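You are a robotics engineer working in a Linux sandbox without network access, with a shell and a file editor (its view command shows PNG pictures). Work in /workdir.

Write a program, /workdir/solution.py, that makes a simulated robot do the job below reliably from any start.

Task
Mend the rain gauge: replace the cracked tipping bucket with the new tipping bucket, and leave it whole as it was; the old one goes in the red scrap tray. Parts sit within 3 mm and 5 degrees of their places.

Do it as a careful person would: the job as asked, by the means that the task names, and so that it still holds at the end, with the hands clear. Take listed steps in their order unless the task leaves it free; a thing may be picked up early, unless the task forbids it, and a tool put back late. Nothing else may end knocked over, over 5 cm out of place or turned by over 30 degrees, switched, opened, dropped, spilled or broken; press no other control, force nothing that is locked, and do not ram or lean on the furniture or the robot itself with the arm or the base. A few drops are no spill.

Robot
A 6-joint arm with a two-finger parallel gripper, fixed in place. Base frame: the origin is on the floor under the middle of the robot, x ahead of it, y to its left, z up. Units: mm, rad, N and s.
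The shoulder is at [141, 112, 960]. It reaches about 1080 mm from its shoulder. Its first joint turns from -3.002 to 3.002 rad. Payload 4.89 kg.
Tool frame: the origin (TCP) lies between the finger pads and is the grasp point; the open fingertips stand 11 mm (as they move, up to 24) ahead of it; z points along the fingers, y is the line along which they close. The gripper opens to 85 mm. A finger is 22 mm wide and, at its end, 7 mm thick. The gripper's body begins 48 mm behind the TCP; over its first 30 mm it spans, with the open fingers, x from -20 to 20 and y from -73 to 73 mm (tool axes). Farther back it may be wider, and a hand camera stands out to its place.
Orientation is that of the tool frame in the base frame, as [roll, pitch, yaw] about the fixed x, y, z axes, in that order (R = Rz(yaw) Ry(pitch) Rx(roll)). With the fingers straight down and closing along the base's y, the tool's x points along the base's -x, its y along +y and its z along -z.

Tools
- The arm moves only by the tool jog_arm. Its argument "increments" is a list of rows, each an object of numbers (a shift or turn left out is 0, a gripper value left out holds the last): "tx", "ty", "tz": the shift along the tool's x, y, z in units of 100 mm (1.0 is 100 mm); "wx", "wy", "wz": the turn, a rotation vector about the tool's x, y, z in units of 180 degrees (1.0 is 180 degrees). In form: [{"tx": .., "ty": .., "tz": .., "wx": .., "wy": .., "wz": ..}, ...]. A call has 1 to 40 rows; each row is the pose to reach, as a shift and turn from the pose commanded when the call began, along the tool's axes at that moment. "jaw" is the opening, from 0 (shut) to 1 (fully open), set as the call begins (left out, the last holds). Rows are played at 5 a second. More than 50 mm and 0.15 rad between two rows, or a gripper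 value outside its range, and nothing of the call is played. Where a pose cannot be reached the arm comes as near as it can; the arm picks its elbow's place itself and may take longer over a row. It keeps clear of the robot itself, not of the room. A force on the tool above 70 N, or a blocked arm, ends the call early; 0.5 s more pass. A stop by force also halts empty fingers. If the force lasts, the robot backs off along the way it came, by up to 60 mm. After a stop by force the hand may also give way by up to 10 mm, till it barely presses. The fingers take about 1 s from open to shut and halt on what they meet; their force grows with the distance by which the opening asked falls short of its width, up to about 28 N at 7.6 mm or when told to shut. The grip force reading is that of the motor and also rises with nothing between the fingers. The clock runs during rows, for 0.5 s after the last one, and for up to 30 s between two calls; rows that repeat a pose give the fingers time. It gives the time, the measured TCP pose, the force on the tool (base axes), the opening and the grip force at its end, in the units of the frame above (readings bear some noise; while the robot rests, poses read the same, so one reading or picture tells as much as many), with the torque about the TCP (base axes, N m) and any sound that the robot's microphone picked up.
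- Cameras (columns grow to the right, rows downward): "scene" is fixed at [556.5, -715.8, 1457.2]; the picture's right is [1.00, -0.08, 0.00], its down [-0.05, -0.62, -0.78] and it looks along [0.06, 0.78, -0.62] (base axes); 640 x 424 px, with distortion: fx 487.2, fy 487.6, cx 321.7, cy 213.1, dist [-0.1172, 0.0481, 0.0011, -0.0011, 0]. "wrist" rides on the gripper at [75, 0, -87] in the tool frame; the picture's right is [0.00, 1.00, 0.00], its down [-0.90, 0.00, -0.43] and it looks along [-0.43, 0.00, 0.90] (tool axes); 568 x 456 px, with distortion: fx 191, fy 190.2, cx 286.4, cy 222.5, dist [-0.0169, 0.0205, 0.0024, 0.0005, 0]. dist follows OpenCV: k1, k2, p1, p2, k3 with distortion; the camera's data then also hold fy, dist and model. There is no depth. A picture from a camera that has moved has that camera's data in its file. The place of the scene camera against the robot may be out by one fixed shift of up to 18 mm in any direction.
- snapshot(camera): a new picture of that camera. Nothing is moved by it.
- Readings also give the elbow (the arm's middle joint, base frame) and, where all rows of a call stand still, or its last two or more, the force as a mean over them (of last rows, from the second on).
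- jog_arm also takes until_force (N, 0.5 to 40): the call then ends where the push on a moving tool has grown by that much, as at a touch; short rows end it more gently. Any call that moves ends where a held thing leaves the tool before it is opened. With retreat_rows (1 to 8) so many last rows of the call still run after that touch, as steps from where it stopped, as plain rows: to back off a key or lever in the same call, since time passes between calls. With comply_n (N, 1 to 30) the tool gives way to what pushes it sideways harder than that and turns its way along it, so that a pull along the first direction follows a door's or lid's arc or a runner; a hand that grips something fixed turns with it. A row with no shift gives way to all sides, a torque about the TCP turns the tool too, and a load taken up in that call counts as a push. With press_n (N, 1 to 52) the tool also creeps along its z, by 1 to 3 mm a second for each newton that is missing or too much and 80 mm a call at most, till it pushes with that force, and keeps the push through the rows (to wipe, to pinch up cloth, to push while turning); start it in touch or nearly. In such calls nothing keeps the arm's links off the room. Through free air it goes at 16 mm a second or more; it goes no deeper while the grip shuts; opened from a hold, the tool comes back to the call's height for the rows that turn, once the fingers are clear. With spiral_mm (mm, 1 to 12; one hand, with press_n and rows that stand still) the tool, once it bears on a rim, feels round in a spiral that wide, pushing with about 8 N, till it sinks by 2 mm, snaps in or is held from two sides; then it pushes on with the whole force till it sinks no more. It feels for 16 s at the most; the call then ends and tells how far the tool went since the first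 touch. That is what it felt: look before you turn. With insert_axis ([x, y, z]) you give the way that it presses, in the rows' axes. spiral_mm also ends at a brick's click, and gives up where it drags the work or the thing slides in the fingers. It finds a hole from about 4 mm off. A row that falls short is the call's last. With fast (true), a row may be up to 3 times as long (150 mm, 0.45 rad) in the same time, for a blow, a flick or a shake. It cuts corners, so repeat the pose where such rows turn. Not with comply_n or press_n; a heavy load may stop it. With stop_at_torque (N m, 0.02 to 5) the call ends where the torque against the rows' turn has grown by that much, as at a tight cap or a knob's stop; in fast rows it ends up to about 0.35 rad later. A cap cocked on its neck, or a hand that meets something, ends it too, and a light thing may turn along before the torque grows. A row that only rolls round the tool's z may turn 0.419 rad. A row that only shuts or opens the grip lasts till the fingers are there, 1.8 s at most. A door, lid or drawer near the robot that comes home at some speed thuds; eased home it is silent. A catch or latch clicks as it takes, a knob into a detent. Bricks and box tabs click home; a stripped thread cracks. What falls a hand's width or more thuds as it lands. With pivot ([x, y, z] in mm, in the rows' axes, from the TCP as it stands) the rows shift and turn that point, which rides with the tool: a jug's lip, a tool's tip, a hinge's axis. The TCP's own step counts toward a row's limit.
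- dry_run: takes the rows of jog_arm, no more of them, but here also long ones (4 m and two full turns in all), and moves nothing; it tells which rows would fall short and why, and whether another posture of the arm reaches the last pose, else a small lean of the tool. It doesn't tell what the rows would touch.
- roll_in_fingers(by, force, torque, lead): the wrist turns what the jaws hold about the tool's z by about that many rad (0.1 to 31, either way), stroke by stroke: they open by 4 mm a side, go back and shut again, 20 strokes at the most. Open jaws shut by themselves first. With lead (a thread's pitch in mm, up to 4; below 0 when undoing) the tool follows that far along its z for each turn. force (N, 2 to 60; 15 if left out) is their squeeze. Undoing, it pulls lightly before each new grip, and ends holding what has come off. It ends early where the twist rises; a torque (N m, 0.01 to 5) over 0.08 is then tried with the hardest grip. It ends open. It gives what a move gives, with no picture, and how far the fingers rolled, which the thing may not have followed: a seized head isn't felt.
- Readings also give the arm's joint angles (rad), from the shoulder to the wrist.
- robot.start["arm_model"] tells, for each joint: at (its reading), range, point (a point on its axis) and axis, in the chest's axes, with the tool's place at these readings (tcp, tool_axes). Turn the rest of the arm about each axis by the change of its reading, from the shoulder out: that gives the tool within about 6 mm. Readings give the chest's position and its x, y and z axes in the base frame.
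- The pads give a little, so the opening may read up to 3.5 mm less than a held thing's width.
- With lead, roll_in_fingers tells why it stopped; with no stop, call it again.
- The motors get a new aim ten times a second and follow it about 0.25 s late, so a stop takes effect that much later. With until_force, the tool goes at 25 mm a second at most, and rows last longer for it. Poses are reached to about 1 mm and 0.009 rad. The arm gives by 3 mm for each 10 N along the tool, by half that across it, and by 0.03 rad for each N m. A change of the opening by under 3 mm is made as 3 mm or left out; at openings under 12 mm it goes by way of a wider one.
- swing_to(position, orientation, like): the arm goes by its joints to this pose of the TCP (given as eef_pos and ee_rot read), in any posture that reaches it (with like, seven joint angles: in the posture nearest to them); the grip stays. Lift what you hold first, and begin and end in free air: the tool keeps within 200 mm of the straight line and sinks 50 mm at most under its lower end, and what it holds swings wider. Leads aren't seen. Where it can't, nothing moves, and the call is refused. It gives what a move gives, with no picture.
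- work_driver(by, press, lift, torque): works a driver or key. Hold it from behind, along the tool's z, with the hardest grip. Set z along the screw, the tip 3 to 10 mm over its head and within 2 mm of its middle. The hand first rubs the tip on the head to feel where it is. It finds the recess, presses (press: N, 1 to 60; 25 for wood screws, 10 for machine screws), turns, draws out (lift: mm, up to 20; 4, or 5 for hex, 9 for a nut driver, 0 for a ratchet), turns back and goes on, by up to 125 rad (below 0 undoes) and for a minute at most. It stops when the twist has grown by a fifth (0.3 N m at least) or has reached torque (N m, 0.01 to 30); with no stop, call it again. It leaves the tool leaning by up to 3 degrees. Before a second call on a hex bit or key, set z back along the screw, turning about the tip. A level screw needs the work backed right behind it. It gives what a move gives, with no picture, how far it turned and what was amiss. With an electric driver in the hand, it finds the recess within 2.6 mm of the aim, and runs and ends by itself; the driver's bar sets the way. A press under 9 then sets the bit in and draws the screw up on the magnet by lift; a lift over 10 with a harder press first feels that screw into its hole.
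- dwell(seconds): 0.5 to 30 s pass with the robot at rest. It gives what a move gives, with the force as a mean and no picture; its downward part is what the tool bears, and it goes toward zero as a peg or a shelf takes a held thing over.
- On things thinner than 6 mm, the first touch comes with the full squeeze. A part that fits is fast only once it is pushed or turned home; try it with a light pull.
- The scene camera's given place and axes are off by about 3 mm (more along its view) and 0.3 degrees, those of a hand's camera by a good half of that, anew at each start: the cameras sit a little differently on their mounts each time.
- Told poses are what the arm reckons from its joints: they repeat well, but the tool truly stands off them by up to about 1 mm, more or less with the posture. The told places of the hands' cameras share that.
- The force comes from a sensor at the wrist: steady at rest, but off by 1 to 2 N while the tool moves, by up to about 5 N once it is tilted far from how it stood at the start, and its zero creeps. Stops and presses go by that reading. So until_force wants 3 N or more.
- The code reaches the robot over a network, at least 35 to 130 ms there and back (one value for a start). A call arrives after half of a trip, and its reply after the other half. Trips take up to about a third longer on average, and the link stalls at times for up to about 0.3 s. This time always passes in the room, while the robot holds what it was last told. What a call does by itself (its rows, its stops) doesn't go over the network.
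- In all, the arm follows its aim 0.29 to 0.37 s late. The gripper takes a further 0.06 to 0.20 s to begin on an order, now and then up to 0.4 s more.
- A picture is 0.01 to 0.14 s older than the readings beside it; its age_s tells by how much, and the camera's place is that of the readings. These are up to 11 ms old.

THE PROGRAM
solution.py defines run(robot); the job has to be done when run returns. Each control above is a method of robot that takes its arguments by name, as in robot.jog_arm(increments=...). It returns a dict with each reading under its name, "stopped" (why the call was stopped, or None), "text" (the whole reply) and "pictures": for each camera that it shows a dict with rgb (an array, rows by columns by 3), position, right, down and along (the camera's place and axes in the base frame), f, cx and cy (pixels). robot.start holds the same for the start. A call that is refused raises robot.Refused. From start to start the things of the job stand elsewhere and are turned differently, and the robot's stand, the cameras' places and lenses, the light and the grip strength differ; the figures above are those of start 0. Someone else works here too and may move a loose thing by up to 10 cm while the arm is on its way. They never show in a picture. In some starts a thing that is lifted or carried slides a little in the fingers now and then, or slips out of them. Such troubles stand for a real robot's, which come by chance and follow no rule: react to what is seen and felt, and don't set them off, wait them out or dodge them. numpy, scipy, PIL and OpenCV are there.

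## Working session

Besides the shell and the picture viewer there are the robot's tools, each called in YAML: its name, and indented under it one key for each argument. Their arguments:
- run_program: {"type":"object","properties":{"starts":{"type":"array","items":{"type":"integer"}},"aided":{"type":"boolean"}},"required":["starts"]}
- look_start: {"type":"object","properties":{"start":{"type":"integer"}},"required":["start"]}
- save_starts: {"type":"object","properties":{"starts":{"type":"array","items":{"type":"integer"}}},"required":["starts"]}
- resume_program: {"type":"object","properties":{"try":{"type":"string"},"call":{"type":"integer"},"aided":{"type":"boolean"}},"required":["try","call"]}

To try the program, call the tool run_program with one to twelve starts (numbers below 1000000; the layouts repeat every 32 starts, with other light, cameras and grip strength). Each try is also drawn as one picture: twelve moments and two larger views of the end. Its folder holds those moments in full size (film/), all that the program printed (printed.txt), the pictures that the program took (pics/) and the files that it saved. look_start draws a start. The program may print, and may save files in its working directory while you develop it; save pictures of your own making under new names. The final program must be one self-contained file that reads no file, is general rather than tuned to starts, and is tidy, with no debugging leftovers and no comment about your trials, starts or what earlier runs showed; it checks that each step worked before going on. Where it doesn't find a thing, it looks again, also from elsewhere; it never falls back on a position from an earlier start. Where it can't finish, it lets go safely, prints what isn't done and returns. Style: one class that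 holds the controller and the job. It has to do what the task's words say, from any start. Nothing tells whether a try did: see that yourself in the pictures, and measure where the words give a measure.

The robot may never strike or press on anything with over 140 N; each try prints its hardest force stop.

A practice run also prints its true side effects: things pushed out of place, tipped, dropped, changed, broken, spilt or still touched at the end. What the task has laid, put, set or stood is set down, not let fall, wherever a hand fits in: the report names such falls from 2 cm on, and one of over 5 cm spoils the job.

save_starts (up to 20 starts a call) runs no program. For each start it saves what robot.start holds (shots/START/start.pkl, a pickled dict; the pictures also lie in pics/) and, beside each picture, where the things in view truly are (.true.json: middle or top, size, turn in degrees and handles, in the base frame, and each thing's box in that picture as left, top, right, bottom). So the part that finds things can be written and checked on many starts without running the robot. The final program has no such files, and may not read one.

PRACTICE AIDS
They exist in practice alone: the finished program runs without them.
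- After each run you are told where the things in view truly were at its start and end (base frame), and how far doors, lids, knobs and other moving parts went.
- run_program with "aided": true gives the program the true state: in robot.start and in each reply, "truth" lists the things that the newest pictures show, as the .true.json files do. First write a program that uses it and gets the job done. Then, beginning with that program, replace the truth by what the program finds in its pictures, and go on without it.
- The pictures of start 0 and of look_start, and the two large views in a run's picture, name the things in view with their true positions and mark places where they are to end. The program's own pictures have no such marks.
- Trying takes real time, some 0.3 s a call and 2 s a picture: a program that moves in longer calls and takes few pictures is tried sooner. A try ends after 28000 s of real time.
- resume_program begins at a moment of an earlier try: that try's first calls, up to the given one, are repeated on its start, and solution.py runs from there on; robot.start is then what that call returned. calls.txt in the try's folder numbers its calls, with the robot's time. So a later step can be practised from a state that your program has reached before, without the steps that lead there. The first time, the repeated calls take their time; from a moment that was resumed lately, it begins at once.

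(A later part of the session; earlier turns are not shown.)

run_program:
  starts: [44,45,46,47,48,49,50,51,52,53,54,55]
  aided: true

```text
start 44: the program ran to its end; ended at 493 s after 241 calls; force stops 0; side effects: none; picture: runs/020_start44/film.png
truly, at the start (base frame, mm): rain gauge base middle [627.0, -470.0, 757.0], turned -179.0 degrees; new tipping bucket middle [487.0, -456.0, 749.0], turned -122.0 degrees; funnel cover middle [627.0, -470.0, 794.0], turned -179.0 degrees; scrap top [514.0, -618.0, 742.0], turned -22.0 degrees
truly, at the end (base frame, mm): rain gauge base middle [627.0, -470.0, 757.0], turned -179.0 degrees; funnel cover middle [627.0, -470.0, 794.0], turned -179.0 degrees; cracked tipping bucket middle [515.0, -619.0, 753.0], turned 156.0 degrees; scrap top [514.0, -618.0, 742.0], turned -22.0 degrees; grey kit board middle [675.0, -548.0, 734.0], turned 180.0 degrees; red scrap tray middle [514.0, -618.0, 753.0], turned -22.0 degrees; leaflet middle [644.0, -866.0, 863.0], turned 174.0 degrees
DROP 2 pivot clip [-20.  85. 105.]
Trouble: test drop.
The rain gauge is mended.

start 45: the program ran to its end; ended at 588 s after 230 calls; force stops 0; side effects: none; picture: runs/020_start45/film.png
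truly, at the start (base frame, mm): rain gauge base middle [739.0, -413.0, 757.0], turned 170.0 degrees; new tipping bucket middle [499.0, -355.0, 749.0], turned 85.0 degrees; funnel cover middle [739.0, -413.0, 794.0], turned 170.0 degrees; scrap top [560.0, -511.0, 742.0], turned -3.0 degrees; red scrap tray middle [560.0, -511.0, 753.0], turned -3.0 degrees; blue plug middle [250.0, -524.0, 736.0], turned -90.0 degrees; red plug middle [222.0, -563.0, 736.0], turned -90.0 degrees; yellow plug middle [250.0, -602.0, 736.0], turned -90.0 degrees; green plug middle [220.0, -641.0, 735.0], turned -90.0 degrees; grey kit board middle [725.0, -448.0, 734.0], turned 180.0 degrees
truly, at the end (base frame, mm): rain gauge base middle [739.0, -413.0, 757.0], turned 170.0 degrees; new tipping bucket middle [499.0, -355.0, 749.0], turned 85.0 degrees; pivot clip middle [739.0, -413.0, 781.0], turned 170.0 degrees; funnel cover middle [395.0, -394.0, 800.0], turned 142.0 degrees; cracked tipping bucket middle [739.0, -413.0, 779.0], turned 170.0 degrees; scrap top [560.0, -511.0, 742.0], turned -3.0 degrees; blue plug middle [250.0, -524.0, 736.0], turned -90.0 degrees; red scrap tray middle [560.0, -511.0, 753.0], turned -3.0 degrees; red plug middle [222.0, -563.0, 736.0], turned -90.0 degrees; yellow plug middle [250.0, -602.0, 736.0], turned -90.0 degrees; green plug middle [220.0, -641.0, 735.0], turned -90.0 degrees; grey kit board middle [725.0, -448.0, 734.0], turned -180.0 degrees
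DROP 1 funnel cover [ -4.  53. 142.]
Trouble: test drop.
Trouble: the funnel cover slipped out of the fingers.
Trouble: the fingers missed the funnel cover.
Trouble: the fingers missed the funnel cover.
Trouble: the fingers missed the funnel cover.
Trouble: the fingers missed the funnel cover.
Trouble: the fingers missed the funnel cover.
Not done: take off the funnel cover; take off the pivot clip; put the cracked bucket in the tray; put in the new bucket and the pivot clip; put back the funnel cover.

start 46: the program ran to its end; ended at 415 s after 169 calls; force stops 0; side effects: none; picture: runs/020_start46/film.png
truly, at the start (base frame, mm): rain gauge base middle [491.0, 747.0, 757.0], turned -76.0 degrees; new tipping bucket middle [320.0, 646.0, 749.0], turned -89.0 degrees; funnel cover middle [491.0, 747.0, 794.0], turned -76.0 degrees; scrap top [488.0, 515.0, 742.0], turned -90.0 degrees
truly, at the end (base frame, mm): rain gauge base middle [491.0, 747.0, 757.0], turned -76.0 degrees; new tipping bucket middle [496.0, 732.0, 779.0], turned -73.0 degrees; pivot clip middle [388.0, 704.0, 759.0], turned -165.0 degrees; funnel cover middle [298.0, 824.0, 778.0], turned -91.0 degrees; cracked tipping bucket middle [488.0, 516.0, 753.0], turned -90.0 degrees; scrap top [488.0, 515.0, 742.0], turned -90.0 degrees; grey kit board middle [398.0, 775.0, 734.0], turned -90.0 degrees; leaflet middle [716.0, 739.0, 863.0], turned -87.0 degrees; red scrap tray middle [488.0, 515.0, 753.0], turned -90.0 degrees
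DROP 4 new bucket [ 2. -9. 98.]
Trouble: test drop.
Trouble: a pose is out of reach.
Trouble: a pose is out of reach.
Trouble: a pose is out of reach.
Trouble: a pose is out of reach.
Trouble: a pose is out of reach.
Trouble: a pose is out of reach.
Not done: put in the new bucket and the pivot clip; put back the funnel cover.

start 47: the program ran to its end; ended at 347 s after 143 calls; force stops 0; side effects: none; picture: runs/020_start47/film.png
truly, at the start (base frame, mm): rain gauge base middle [755.0, -567.0, 757.0], turned -134.0 degrees; new tipping bucket middle [599.0, -463.0, 749.0], turned -74.0 degrees; funnel cover middle [755.0, -567.0, 794.0], turned -134.0 degrees; scrap top [504.0, -586.0, 742.0], turned 180.0 degrees
truly, at the end (base frame, mm): rain gauge base middle [755.0, -567.0, 757.0], turned -134.0 degrees; new tipping bucket middle [593.0, -460.0, 749.0], turned -74.0 degrees; pivot clip middle [673.0, -481.0, 746.0], turned -158.0 degrees; funnel cover middle [718.0, -415.0, 778.0], turned 8.0 degrees; cracked tipping bucket middle [756.0, -568.0, 779.0], turned -134.0 degrees; scrap top [504.0, -586.0, 742.0], turned 180.0 degrees; grey kit board middle [764.0, -496.0, 734.0], turned 180.0 degrees; red scrap tray middle [504.0, -586.0, 753.0], turned 180.0 degrees; leaflet middle [682.0, -804.0, 863.0], turned 178.0 degrees
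DROP 2 pivot clip [-18.  49. 106.]
Trouble: test drop.
Trouble: the fingers missed the pivot clip.
Trouble: the fingers missed the pivot clip.
Trouble: the fingers missed the pivot clip.
Trouble: the fingers missed the pivot clip.
Trouble: the fingers missed the pivot clip.
Trouble: the fingers missed the pivot clip.
Not done: take off the pivot clip; put the cracked bucket in the tray; put in the new bucket and the pivot clip; put back the funnel cover.

start 48: the program ran to its end; ended at 442 s after 172 calls; force stops 0; side effects: none; picture: runs/020_start48/film.png
truly, at the start (base frame, mm): rain gauge base middle [457.0, 783.0, 757.0], turned -122.0 degrees; new tipping bucket middle [317.0, 565.0, 749.0], turned 98.0 degrees; funnel cover middle [457.0, 783.0, 794.0], turned -122.0 degrees; scrap top [488.0, 565.0, 742.0], turned -90.0 degrees
truly, at the end (base frame, mm): rain gauge base middle [457.0, 783.0, 757.0], turned -122.0 degrees; new tipping bucket middle [317.0, 565.0, 749.0], turned 98.0 degrees; pivot clip middle [457.0, 783.0, 781.0], turned -122.0 degrees; funnel cover middle [316.0, 705.0, 800.0], turned -160.0 degrees; cracked tipping bucket middle [457.0, 783.0, 779.0], turned -122.0 degrees; scrap top [488.0, 565.0, 742.0], turned -90.0 degrees; grey kit board middle [398.0, 825.0, 734.0], turned -90.0 degrees; red scrap tray middle [488.0, 565.0, 753.0], turned -90.0 degrees; blue plug middle [474.0, 350.0, 736.0], turned 0.0 degrees; leaflet middle [720.0, 843.0, 863.0], turned -90.0 degrees
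DROP 1 funnel cover [ 11. -36. 142.]
Trouble: test drop.
Trouble: the fingers missed the funnel cover.
Trouble: the fingers missed the funnel cover.
Trouble: the fingers missed the funnel cover.
Trouble: the fingers missed the funnel cover.
Trouble: the fingers missed the funnel cover.
Trouble: the fingers missed the funnel cover.
Not done: take off the funnel cover; take off the pivot clip; put the cracked bucket in the tray; put in the new bucket and the pivot clip; put back the funnel cover.

start 49: the program ran to its end; ended at 1112 s after 440 calls; force stops 0; side effects: none; picture: runs/020_start49/film.png
truly, at the start (base frame, mm): rain gauge base middle [319.0, 737.0, 757.0], turned -64.0 degrees; new tipping bucket middle [476.0, 696.0, 749.0], turned 84.0 degrees; funnel cover middle [319.0, 737.0, 794.0], turned -64.0 degrees; scrap top [321.0, 536.0, 742.0], turned 141.0 degrees; blue plug middle [474.0, 250.0, 736.0], turned 0.0 degrees; red plug middle [513.0, 222.0, 736.0], turned 0.0 degrees; yellow plug middle [552.0, 250.0, 736.0], turned 0.0 degrees; green plug middle [591.0, 220.0, 735.0], turned 0.0 degrees; logger switch middle [677.0, -10.0, 815.0], slid to 0.0 (shut 0.0, open 22.0)
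truly, at the end (base frame, mm): rain gauge base middle [319.0, 737.0, 757.0], turned -64.0 degrees; new tipping bucket middle [318.0, 738.0, 779.0], turned 116.0 degrees; pivot clip middle [319.0, 737.0, 781.0], turned -64.0 degrees; funnel cover middle [485.0, 716.0, 800.0], turned 6.0 degrees; cracked tipping bucket middle [324.0, 535.0, 753.0], turned 144.0 degrees; scrap top [321.0, 536.0, 742.0], turned 141.0 degrees; grey kit board middle [395.0, 715.0, 734.0], turned -91.0 degrees; leaflet middle [710.0, 658.0, 863.0], turned -94.0 degrees; red scrap tray middle [321.0, 536.0, 753.0], turned 141.0 degrees
truly, parts that move: logger switch slides from 0 (shut) to 22 (open) mm: 0 at the start, 0 to 0 on the way, 0 at the end
DROP 6 funnel cover [ 89.  24. 141.]
Trouble: test drop.
Trouble: a place is out of reach.
Trouble: a place is out of reach.
Trouble: the fingers missed the funnel cover.
Trouble: the fingers missed the funnel cover.
Trouble: the fingers missed the funnel cover.
Trouble: the fingers missed the funnel cover.
Not done: put back the funnel cover.

start 50: the program ran to its end; ended at 591 s after 292 calls; force stops 0; side effects: none; picture: runs/020_start50/film.png
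truly, at the start (base frame, mm): rain gauge base middle [318.0, 799.0, 757.0], turned -123.0 degrees; new tipping bucket middle [486.0, 774.0, 749.0], turned 116.0 degrees; funnel cover middle [318.0, 799.0, 794.0], turned -123.0 degrees; scrap top [339.0, 616.0, 742.0], turned 158.0 degrees; red scrap tray middle [339.0, 616.0, 753.0], turned 158.0 degrees
truly, at the end (base frame, mm): rain gauge base middle [318.0, 799.0, 757.0], turned -123.0 degrees; funnel cover middle [318.0, 799.0, 794.0], turned -122.0 degrees; cracked tipping bucket middle [340.0, 615.0, 753.0], turned 156.0 degrees; scrap top [339.0, 616.0, 742.0], turned 158.0 degrees; grey kit board middle [398.0, 825.0, 734.0], turned -90.0 degrees; red scrap tray middle [339.0, 616.0, 753.0], turned 158.0 degrees; leaflet middle [719.0, 813.0, 863.0], turned -95.0 degrees
DROP 5 pivot clip [  4.  24. 105.]
Trouble: test drop.
The rain gauge is mended.

start 51: the program ran to its end; ended at 633 s after 265 calls; force stops 0; side effects: none; picture: runs/020_start51/film.png
truly, at the start (base frame, mm): rain gauge base middle [470.0, 799.0, 757.0], turned -131.0 degrees; new tipping bucket middle [468.0, 628.0, 749.0], turned 150.0 degrees; funnel cover middle [470.0, 799.0, 794.0], turned -131.0 degrees; scrap top [424.0, 460.0, 742.0], turned -107.0 degrees
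truly, at the end (base frame, mm): rain gauge base middle [470.0, 799.0, 757.0], turned -131.0 degrees; new tipping bucket middle [533.0, 572.0, 750.0], turned 174.0 degrees; pivot clip middle [296.0, 827.0, 759.0], turned -131.0 degrees; funnel cover middle [296.0, 647.0, 778.0], turned -86.0 degrees; cracked tipping bucket middle [425.0, 461.0, 753.0], turned -108.0 degrees; scrap top [424.0, 460.0, 742.0], turned -107.0 degrees; red scrap tray middle [424.0, 460.0, 753.0], turned -107.0 degrees; leaflet middle [714.0, 702.0, 863.0], turned -90.0 degrees; grey kit board middle [398.0, 725.0, 734.0], turned -90.0 degrees; yellow plug middle [552.0, 250.0, 736.0], turned 0.0 degrees; blue plug middle [474.0, 250.0, 736.0], turned 0.0 degrees; red plug middle [513.0, 222.0, 736.0], turned 0.0 degrees; green plug middle [591.0, 220.0, 735.0], turned 0.0 degrees
DROP 4 new bucket [27. 23. 94.]
Trouble: test drop.
Trouble: the fingers missed the new bucket.
Trouble: the fingers missed the new bucket.
Trouble: the fingers missed the new bucket.
Trouble: the fingers missed the new bucket.
Trouble: the fingers missed the new bucket.
Trouble: the fingers missed the new bucket.
Not done: put in the new bucket and the pivot clip; put back the funnel cover.

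start 52: the program ran to its end; ended at 390 s after 210 calls; force stops 0; side effects: none; picture: runs/020_start52/film.png
truly, at the start (base frame, mm): rain gauge base middle [810.0, -397.0, 757.0], turned 162.0 degrees; new tipping bucket middle [572.0, -342.0, 749.0], turned 96.0 degrees; funnel cover middle [810.0, -397.0, 794.0], turned 162.0 degrees; scrap top [712.0, -553.0, 742.0], turned 109.0 degrees
truly, at the end (base frame, mm): rain gauge base middle [810.0, -397.0, 757.0], turned 162.0 degrees; funnel cover middle [810.0, -397.0, 794.0], turned 162.0 degrees; cracked tipping bucket middle [712.0, -554.0, 753.0], turned 108.0 degrees; scrap top [712.0, -553.0, 742.0], turned 109.0 degrees; grey kit board middle [801.0, -454.0, 734.0], turned 179.0 degrees; red scrap tray middle [712.0, -553.0, 753.0], turned 109.0 degrees; leaflet middle [793.0, -758.0, 863.0], turned -180.0 degrees
DROP 4 new bucket [16.  1. 98.]
Trouble: test drop.
The rain gauge is mended.

start 53: the program ran to its end; ended at 338 s after 180 calls; force stops 0; side effects: none; picture: runs/020_start53/film.png
truly, at the start (base frame, mm): rain gauge base middle [360.0, 825.0, 757.0], turned -44.0 degrees; new tipping bucket middle [263.0, 611.0, 749.0], turned -105.0 degrees; funnel cover middle [360.0, 825.0, 794.0], turned -44.0 degrees; scrap top [384.0, 521.0, 742.0], turned 28.0 degrees
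truly, at the end (base frame, mm): rain gauge base middle [359.0, 825.0, 757.0], turned -44.0 degrees; funnel cover middle [359.0, 825.0, 794.0], turned -43.0 degrees; cracked tipping bucket middle [384.0, 539.0, 753.0], turned -139.0 degrees; scrap top [384.0, 521.0, 742.0], turned 28.0 degrees; grey kit board middle [394.0, 772.0, 734.0], turned -90.0 degrees; red scrap tray middle [384.0, 521.0, 753.0], turned 28.0 degrees; leaflet middle [721.0, 763.0, 863.0], turned -95.0 degrees
Trouble: the funnel cover slipped out of the fingers.
DROP 4 cracked bucket [ 215. -194.  136.]
Trouble: test drop.
The rain gauge is mended.

start 54: the program ran to its end; ended at 349 s after 230 calls; force stops 0; side effects: rg bridge on the floor; picture: runs/020_start54/film.png
truly, at the start (base frame, mm): rain gauge base middle [305.0, 656.0, 757.0], turned -103.0 degrees; new tipping bucket middle [253.0, 451.0, 749.0], turned -146.0 degrees; funnel cover middle [305.0, 656.0, 794.0], turned -103.0 degrees; scrap top [505.0, 600.0, 742.0], turned -62.0 degrees; blue plug middle [474.0, 200.0, 736.0], turned 0.0 degrees; red plug middle [513.0, 172.0, 736.0], turned 0.0 degrees; yellow plug middle [552.0, 200.0, 736.0], turned 0.0 degrees; green plug middle [591.0, 170.0, 735.0], turned 0.0 degrees
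truly, at the end (base frame, mm): rain gauge base middle [305.0, 656.0, 757.0], turned -103.0 degrees; new tipping bucket middle [253.0, 451.0, 749.0], turned -146.0 degrees; pivot clip middle [84.0, 494.0, 8.0], turned -159.0 degrees; funnel cover middle [399.0, 421.0, 778.0], turned -118.0 degrees; cracked tipping bucket middle [305.0, 656.0, 779.0], turned -103.0 degrees; scrap top [505.0, 600.0, 742.0], turned -62.0 degrees; red scrap tray middle [505.0, 600.0, 753.0], turned -62.0 degrees; blue plug middle [474.0, 200.0, 736.0], turned 0.0 degrees; grey kit board middle [398.0, 675.0, 734.0], turned -90.0 degrees; yellow plug middle [552.0, 200.0, 736.0], turned 0.0 degrees; leaflet middle [713.0, 690.0, 863.0], turned -88.0 degrees
DROP 2 pivot clip [-39.  -0. 106.]
Trouble: test drop.
Trouble: the pivot clip is nowhere to be seen.
Trouble: the pivot clip is nowhere to be seen.
Trouble: the pivot clip is nowhere to be seen.
Trouble: the pivot clip is nowhere to be seen.
Trouble: the pivot clip is nowhere to be seen.
Trouble: the pivot clip is nowhere to be seen.
Not done: take off the pivot clip; put the cracked bucket in the tray; put in the new bucket and the pivot clip; put back the funnel cover.

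start 55: the program ran to its end; ended at 403 s after 214 calls; force stops 0; side effects: none; picture: runs/020_start55/film.png
truly, at the start (base frame, mm): rain gauge base middle [705.0, -494.0, 757.0], turned 153.0 degrees; new tipping bucket middle [522.0, -344.0, 749.0], turned 138.0 degrees; funnel cover middle [705.0, -494.0, 794.0], turned 153.0 degrees; scrap top [465.0, -538.0, 742.0], turned 180.0 degrees; red plug middle [222.0, -563.0, 736.0], turned -90.0 degrees; blue plug middle [250.0, -524.0, 736.0], turned -90.0 degrees; yellow plug middle [250.0, -602.0, 736.0], turned -90.0 degrees; logger switch middle [-10.0, -727.0, 815.0], slid to 0.0 (shut 0.0, open 22.0); green plug middle [220.0, -641.0, 735.0], turned -90.0 degrees
truly, at the end (base frame, mm): rain gauge base middle [705.0, -494.0, 757.0], turned 153.0 degrees; funnel cover middle [705.0, -494.0, 794.0], turned 153.0 degrees; cracked tipping bucket middle [466.0, -538.0, 753.0], turned 180.0 degrees; scrap top [465.0, -538.0, 742.0], turned -180.0 degrees; grey kit board middle [725.0, -448.0, 734.0], turned -180.0 degrees; leaflet middle [767.0, -770.0, 863.0], turned 177.0 degrees; red scrap tray middle [465.0, -538.0, 753.0], turned -180.0 degrees
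truly, parts that move: logger switch slides from 0 (shut) to 22 (open) mm: 0 at the start, 0 to 0 on the way, 0 at the end
DROP 4 new bucket [ 51. -11.  93.]
Trouble: test drop.
The rain gauge is mended.
```

```bash
cd /workdir
for s in 45 48; do echo == $s; grep -v -E '  fit|pic' runs/020_start$s/trace.txt | cut -c1-190 | sed 's/  */ /g' | awk '/DROP/{f=1} f' | grep -E -A1 'DROP|EXAMINED|grip |put_down|GAP|PRINT' | grep -v '^--' | head -56 ; done
```

```text
== 45
 DROP 1 funnel cover f=0.41 tilt=-0.00 <733.6,-466.2,879.9 y170.1 t0.3v> rel base [ -3.63 53.43 141.9 ]
 #19 t=48.7 <733.0,-479.7,879.6 y170.2 t0.3v> e=[ 0.54 0.28 -0.36] F=[-0.1, 0.1, 0.1] w=66.0 g=0.0 
PRINT Trouble: test drop.
recover
 EXAMINED funnel cover True <716.8,-568.3,765.0 y170.4 t90.0v> TRUE [724.0, -529.0, 765.0] z[738.0, 792.0] y170.0 t90
 #30 t=77.1 <723.8,-529.4,870.4 y170.6 t0.1v> e=[ 0.39 -0.51 0.4 ] F=[-0.3, 0.3, 0.2] w=84.8 g=0.0 
 GAP -0.1
 grip funnel cover 80
 #33 t=85.7 <723.1,-528.5,773.3 y170.3 t0.1v> e=[-0.25 0.27 0.33] F=[-0.4, 0.3, 0.4] w=79.2 g=34.3 
 put_down <359.6,-376.7,738.0 y65.4 t90.0v>
 #35 t=89.9 <723.1,-528.9,857.4 y170.3 t0.1v> e=[-0.25 -0.13 0.36] F=[-0.1, -0.3, -0.8] w=79.6 g=35.5 
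 GAP -0.1 foot [379.8 28.31 26.58]
 #40 t=103.5 <396.6,-393.5,787.1 y65.2 t0.2v> e=[ 0.13 -0.39 25.8 ] F=[-0.3, 0.2, 0.2] w=79.6 g=35.2 STOP 
 GAP 25.8 foot [379.9 28.42 24.56]
 let_go 738.0
 EXAMINED funnel cover True <361.1,-377.3,765.0 y65.1 t90.0v> TRUE [398.0, -395.0, 765.0] z[738.0, 792.0] y65.0 t90
 #55 t=132.1 <405.2,-377.0,870.0 y-115.1 t45.1v> e=[-0.2 -0.16 0. ] F=[0.6, 0.9, 0.2] w=85.2 g=0.0 
 GAP 0.2
 grip funnel cover 80
 #58 t=140.0 <405.6,-376.6,784.5 y-114.8 t45.0v> e=[0.17 0.29 0.41] F=[0.0, 0.5, 0.5] w=79.6 g=34.0 
 put_down <361.1,-377.3,738.0 y155.1 t90.0>
 #60 t=144.1 <405.5,-376.6,869.6 y-114.8 t45.0v> e=[0.07 0.29 0.26] F=[0.1, 0.1, -1.0] w=79.6 g=33.9 
PRINT Trouble: the funnel cover slipped out of the fingers.
recover
 EXAMINED funnel cover True <383.3,-326.9,765.0 y65.2 t90.0> TRUE [420.0, -344.0, 765.0] z[738.0, 792.0] y65.0 t90
 #74 t=184.1 <419.9,-344.0,869.4 y65.3 t0.1v> e=[ 0.34 -0.3 -0.6 ] F=[-0.2, -0.3, 0.1] w=85.2 g=0.0 
 GAP 0.1
 grip funnel cover 80
 #77 t=193.3 <420.1,-343.5,773.4 y65.3 t0.0v> e=[0.38 0.14 0.37] F=[-1.7, 1.0, 3.2] w=79.2 g=33.6 
 put_down <359.7,-376.5,738.0 y65.2 t90.0>
 #79 t=197.0 <419.3,-343.6,817.0 y65.4 t0.0v> e=[-0.42 0.04 0.58] F=[-0.7, 0.1, -0.9] w=79.2 g=34.4 
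 GAP -0.2 foot [379.64 28.22 26.41]
 #84 t=205.5 <396.4,-393.2,773.5 y65.4 t0.0v> e=[-0.15 -0.09 12.1 ] F=[-1.5, 0.0, 1.4] w=79.2 g=33.9 STOP 
 GAP 12.1 foot [380.17 28.1 10.71]
 let_go 738.0
 EXAMINED funnel cover True <359.6,-376.8,765.0 y65.3 t90.0v> TRUE [396.0, -394.0, 765.0] z[738.0, 792.0] y65.0 t90
 #99 t=234.8 <403.7,-376.0,869.6 y-114.7 t44.9v> e=[-0.24 0.22 -0.4 ] F=[0.4, 0.2, 0.3] w=85.2 g=0.1 
 GAP 0.3
 grip funnel cover 80
 #102 t=243.4 <404.4,-375.7,784.5 y-114.6 t45.1v> e=[0.38 0.52 0.38] F=[-0.2, 2.2, 5.2] w=79.6 g=35.0 
 put_down <359.6,-376.8,738.0 y155.3 t90.0>
 #104 t=247.5 <404.3,-376.5,862.6 y-114.7 t44.9v> e=[ 0.28 -0.28 -0.11] F=[0.2, 0.1, -0.6] w=79.6 g=34.3 
 GAP -0.1 foot [380.22 28.3 61.53]
 #109 t=258.6 <387.8,-411.5,819.5 y-114.7 t45.0v> e=[-0.19 -0.19 11.79] F=[-0.7, -0.9, 1.5] w=79.6 g=34.6 STOP 
 GAP 11.8 foot [380.21 28.36 45.51]
 let_go 738.0
 EXAMINED funnel cover False <359.4,-376.9,800.0 y155.3 t90.0> TRUE [396.0, -394.0, 800.0] z[738.0, 862.0] y142.0 t90
 examine funnel cover [ 429.48 -409.65 797. ]
 EXAMINED funnel cover True <359.9,-376.9,800.0 y-24.8 t90.0v> TRUE [396.0, -394.0, 800.0] z[738.0, 862.0] y142.0 t90
 #130 t=319.2 <396.8,-393.5,897.0 y155.1 t0.2v> e=[ 0.62 0.24 -0. ] F=[-0.5, 0.3, 0.1] w=85.2 g=0.1 
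 GAP -0.2
 grip funnel cover 54
 #133 t=327.5 <396.5,-393.8,826.0 y155.2 t0.2v> e=[0.22 0.02 0.06] F=[-0.5, -0.1, 0.1] w=62.0 g=31.5 
PRINT Trouble: the fingers missed the funnel cover.
recover
 EXAMINED funnel cover False <359.9,-376.9,800.0 y-24.8 t90.0v> TRUE [396.0, -394.0, 800.0] z[738.0, 862.0] y142.0 t90
== 48
 DROP 1 funnel cover f=0.24 tilt=-0.00 <420.7,793.3,879.8 y-118.2 t0.1v> rel base [ 11.38 -36.47 141.8 ]
 #19 t=50.5 <407.1,796.6,880.0 y-118.1 t0.1v> e=[ 0.06 -0.22 0.06] F=[0.4, -0.1, -0.3] w=66.0 g=0.0 
PRINT Trouble: test drop.
recover
 EXAMINED funnel cover True <407.9,795.0,747.5 y-123.9 t76.7> TRUE [383.0, 811.0, 770.0] z[738.0, 801.0] y-124.0 t97
 #30 t=80.1 <377.4,815.3,870.2 y-123.6 t13.1v> e=[ 0.33 -0.32 0.2 ] F=[0.0, -0.5, -0.4] w=85.3 g=0.1 
 GAP 57.6
 #33 t=86.2 <377.3,815.4,823.2 y-123.6 t13.1v> e=[ 0.18 -0.17 -0.81] F=[0.1, -0.3, -0.6] w=85.3 g=0.0 
 grip funnel cover 80
 #34 t=88.5 <376.8,815.6,824.0 y-123.6 t13.3v> e=[-0.32 0.03 -0.01] F=[0.4, -0.4, -0.5] w=0.0 g=24.6 
PRINT Trouble: the fingers missed the funnel cover.
recover
 EXAMINED funnel cover True <409.8,796.2,765.0 y-121.8 t90.0> TRUE [376.0, 817.0, 765.0] z[738.0, 792.0] y-122.0 t90
 #47 t=120.5 <376.4,817.3,869.8 y-121.9 t0.2v> e=[ 0.57 0.03 -0.2 ] F=[-0.4, 0.1, -0.1] w=85.3 g=0.0 
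 GAP -0.4
 grip funnel cover 80
 #50 t=129.8 <376.1,816.9,773.0 y-121.8 t0.2v> e=[ 0.22 -0.29 0.12] F=[-0.7, -1.0, 0.9] w=79.3 g=32.0 
 put_down <346.9,731.0,738.0 y-46.8 t90.0>
 #52 t=134.1 <375.7,817.1,857.0 y-121.8 t0.2v> e=[-0.18 -0.09 0.13] F=[-0.4, -0.1, -1.3] w=79.3 g=32.2 
 GAP 0.2 foot [103.21 -66.27 26.84]
 #57 t=146.1 <317.8,703.9,779.9 y-46.8 t0.2v> e=[-0.4 0.13 18.9 ] F=[0.3, -0.5, 0.3] w=79.3 g=32.8 STOP 
 GAP 18.9 foot [103.36 -66.6 17.5 ]
 let_go 738.0
 EXAMINED funnel cover True <347.7,731.5,765.0 y-46.8 t90.0v> TRUE [318.0, 704.0, 765.0] z[738.0, 792.0] y-47.0 t90
 #72 t=186.8 <331.4,690.8,873.5 y152.2 t41.1v> e=[ 0.32 -0.1 0.34] F=[0.1, -0.6, -1.5] w=85.3 g=0.1 
 GAP -0.0
 grip funnel cover 80
 #76 t=196.8 <332.0,689.8,784.3 y133.4 t45.0v> e=[ 0.3 -0.42 0.27] F=[0.0, -1.4, -0.8] w=79.6 g=31.6 
 put_down <347.7,731.5,738.0 y43.2 t90.0>
 #78 t=201.3 <331.8,689.7,892.6 y133.4 t44.9v> e=[ 0.1 -0.52 -0.06] F=[0.3, -1.1, -2.5] w=79.6 g=31.4 
 GAP -0.2 foot [101.94 -65.73 61.34]
 #83 t=213.8 <305.0,718.1,820.1 y133.3 t45.0v> e=[-0.32 -0.08 12.44] F=[-0.7, 0.9, 1.5] w=79.6 g=31.9 STOP 
 GAP 12.4 foot [102.58 -66.15 45.99]
 let_go 738.0
 EXAMINED funnel cover True <288.4,677.6,800.0 y-136.9 t90.0> TRUE [317.0, 705.0, 800.0] z[738.0, 862.0] y-160.0 t90
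 #98 t=254.1 <317.5,705.2,897.3 y-136.6 t0.3v> e=[-0.12 0.27 0.3 ] F=[-0.2, 0.1, -0.2] w=85.3 g=0.1 
 GAP 0.4
 grip funnel cover 54
 #101 t=261.9 <317.4,704.4,826.3 y-136.6 t0.3v> e=[-0.15 -0.43 0.18] F=[-0.3, 0.2, -0.3] w=62.4 g=30.4 
PRINT Trouble: the fingers missed the funnel cover.
recover
 EXAMINED funnel cover True <346.4,732.1,800.0 y-136.7 t90.0v> TRUE [317.0, 704.0, 800.0] z[738.0, 862.0] y-160.0 t90
 #115 t=296.9 <317.4,705.1,897.4 y-136.6 t0.3v> e=[0.16 0.45 0.4 ] F=[-0.2, -0.5, -0.1] w=84.8 g=0.1 
 GAP -0.1
 grip funnel cover 54
 #118 t=304.3 <316.9,704.8,826.1 y-136.6 t0.2v> e=[-0.26 0.07 0.13] F=[-0.2, -0.4, -0.1] w=62.4 g=29.8 
PRINT Trouble: the fingers missed the funnel cover.
recover
 EXAMINED funnel cover True <288.1,677.2,800.0 y-136.8 t90.0> TRUE [317.0, 704.0, 800.0] z[738.0, 862.0] y-138.0 t90
 #132 t=340.3 <317.7,704.7,897.3 y-136.8 t0.1v> e=[0.45 0.14 0.3 ] F=[-0.3, 0.0, 0.3] w=85.3 g=0.0 
 GAP -0.0
 grip funnel cover 54
 #135 t=348.7 <317.3,704.6,826.2 y-136.7 t0.1v> e=[0.03 0.03 0.2 ] F=[0.1, -0.4, 0.3] w=62.4 g=30.0 
PRINT Trouble: the fingers missed the funnel cover.
recover
 EXAMINED funnel cover True <346.0,732.0,800.0 y-136.7 t90.0v> TRUE [317.0, 704.0, 800.0] z[738.0, 862.0] y-160.0 t90
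```

```bash
cd /workdir && ls && ls dev && wc -l dev/job.py dev/vision.py
```

```text
__pycache__
dev
pics
runs
shots
solution.py
start0
aided_body.py
build.sh
coarse.py
data.py
drop.py
e1.py
e2.py
e3.py
e4.py
e5.py
exam.py
fit.py
job.py
job_v1.py
job_v2.py
lib.py
mont.py
off.py
old_solution.py
pf.sh
probe.py
sum.py
tr.py
vision.py
vision_v1.py
vision_v2.py
  618 dev/job.py
  488 dev/vision.py
 1106 total
```

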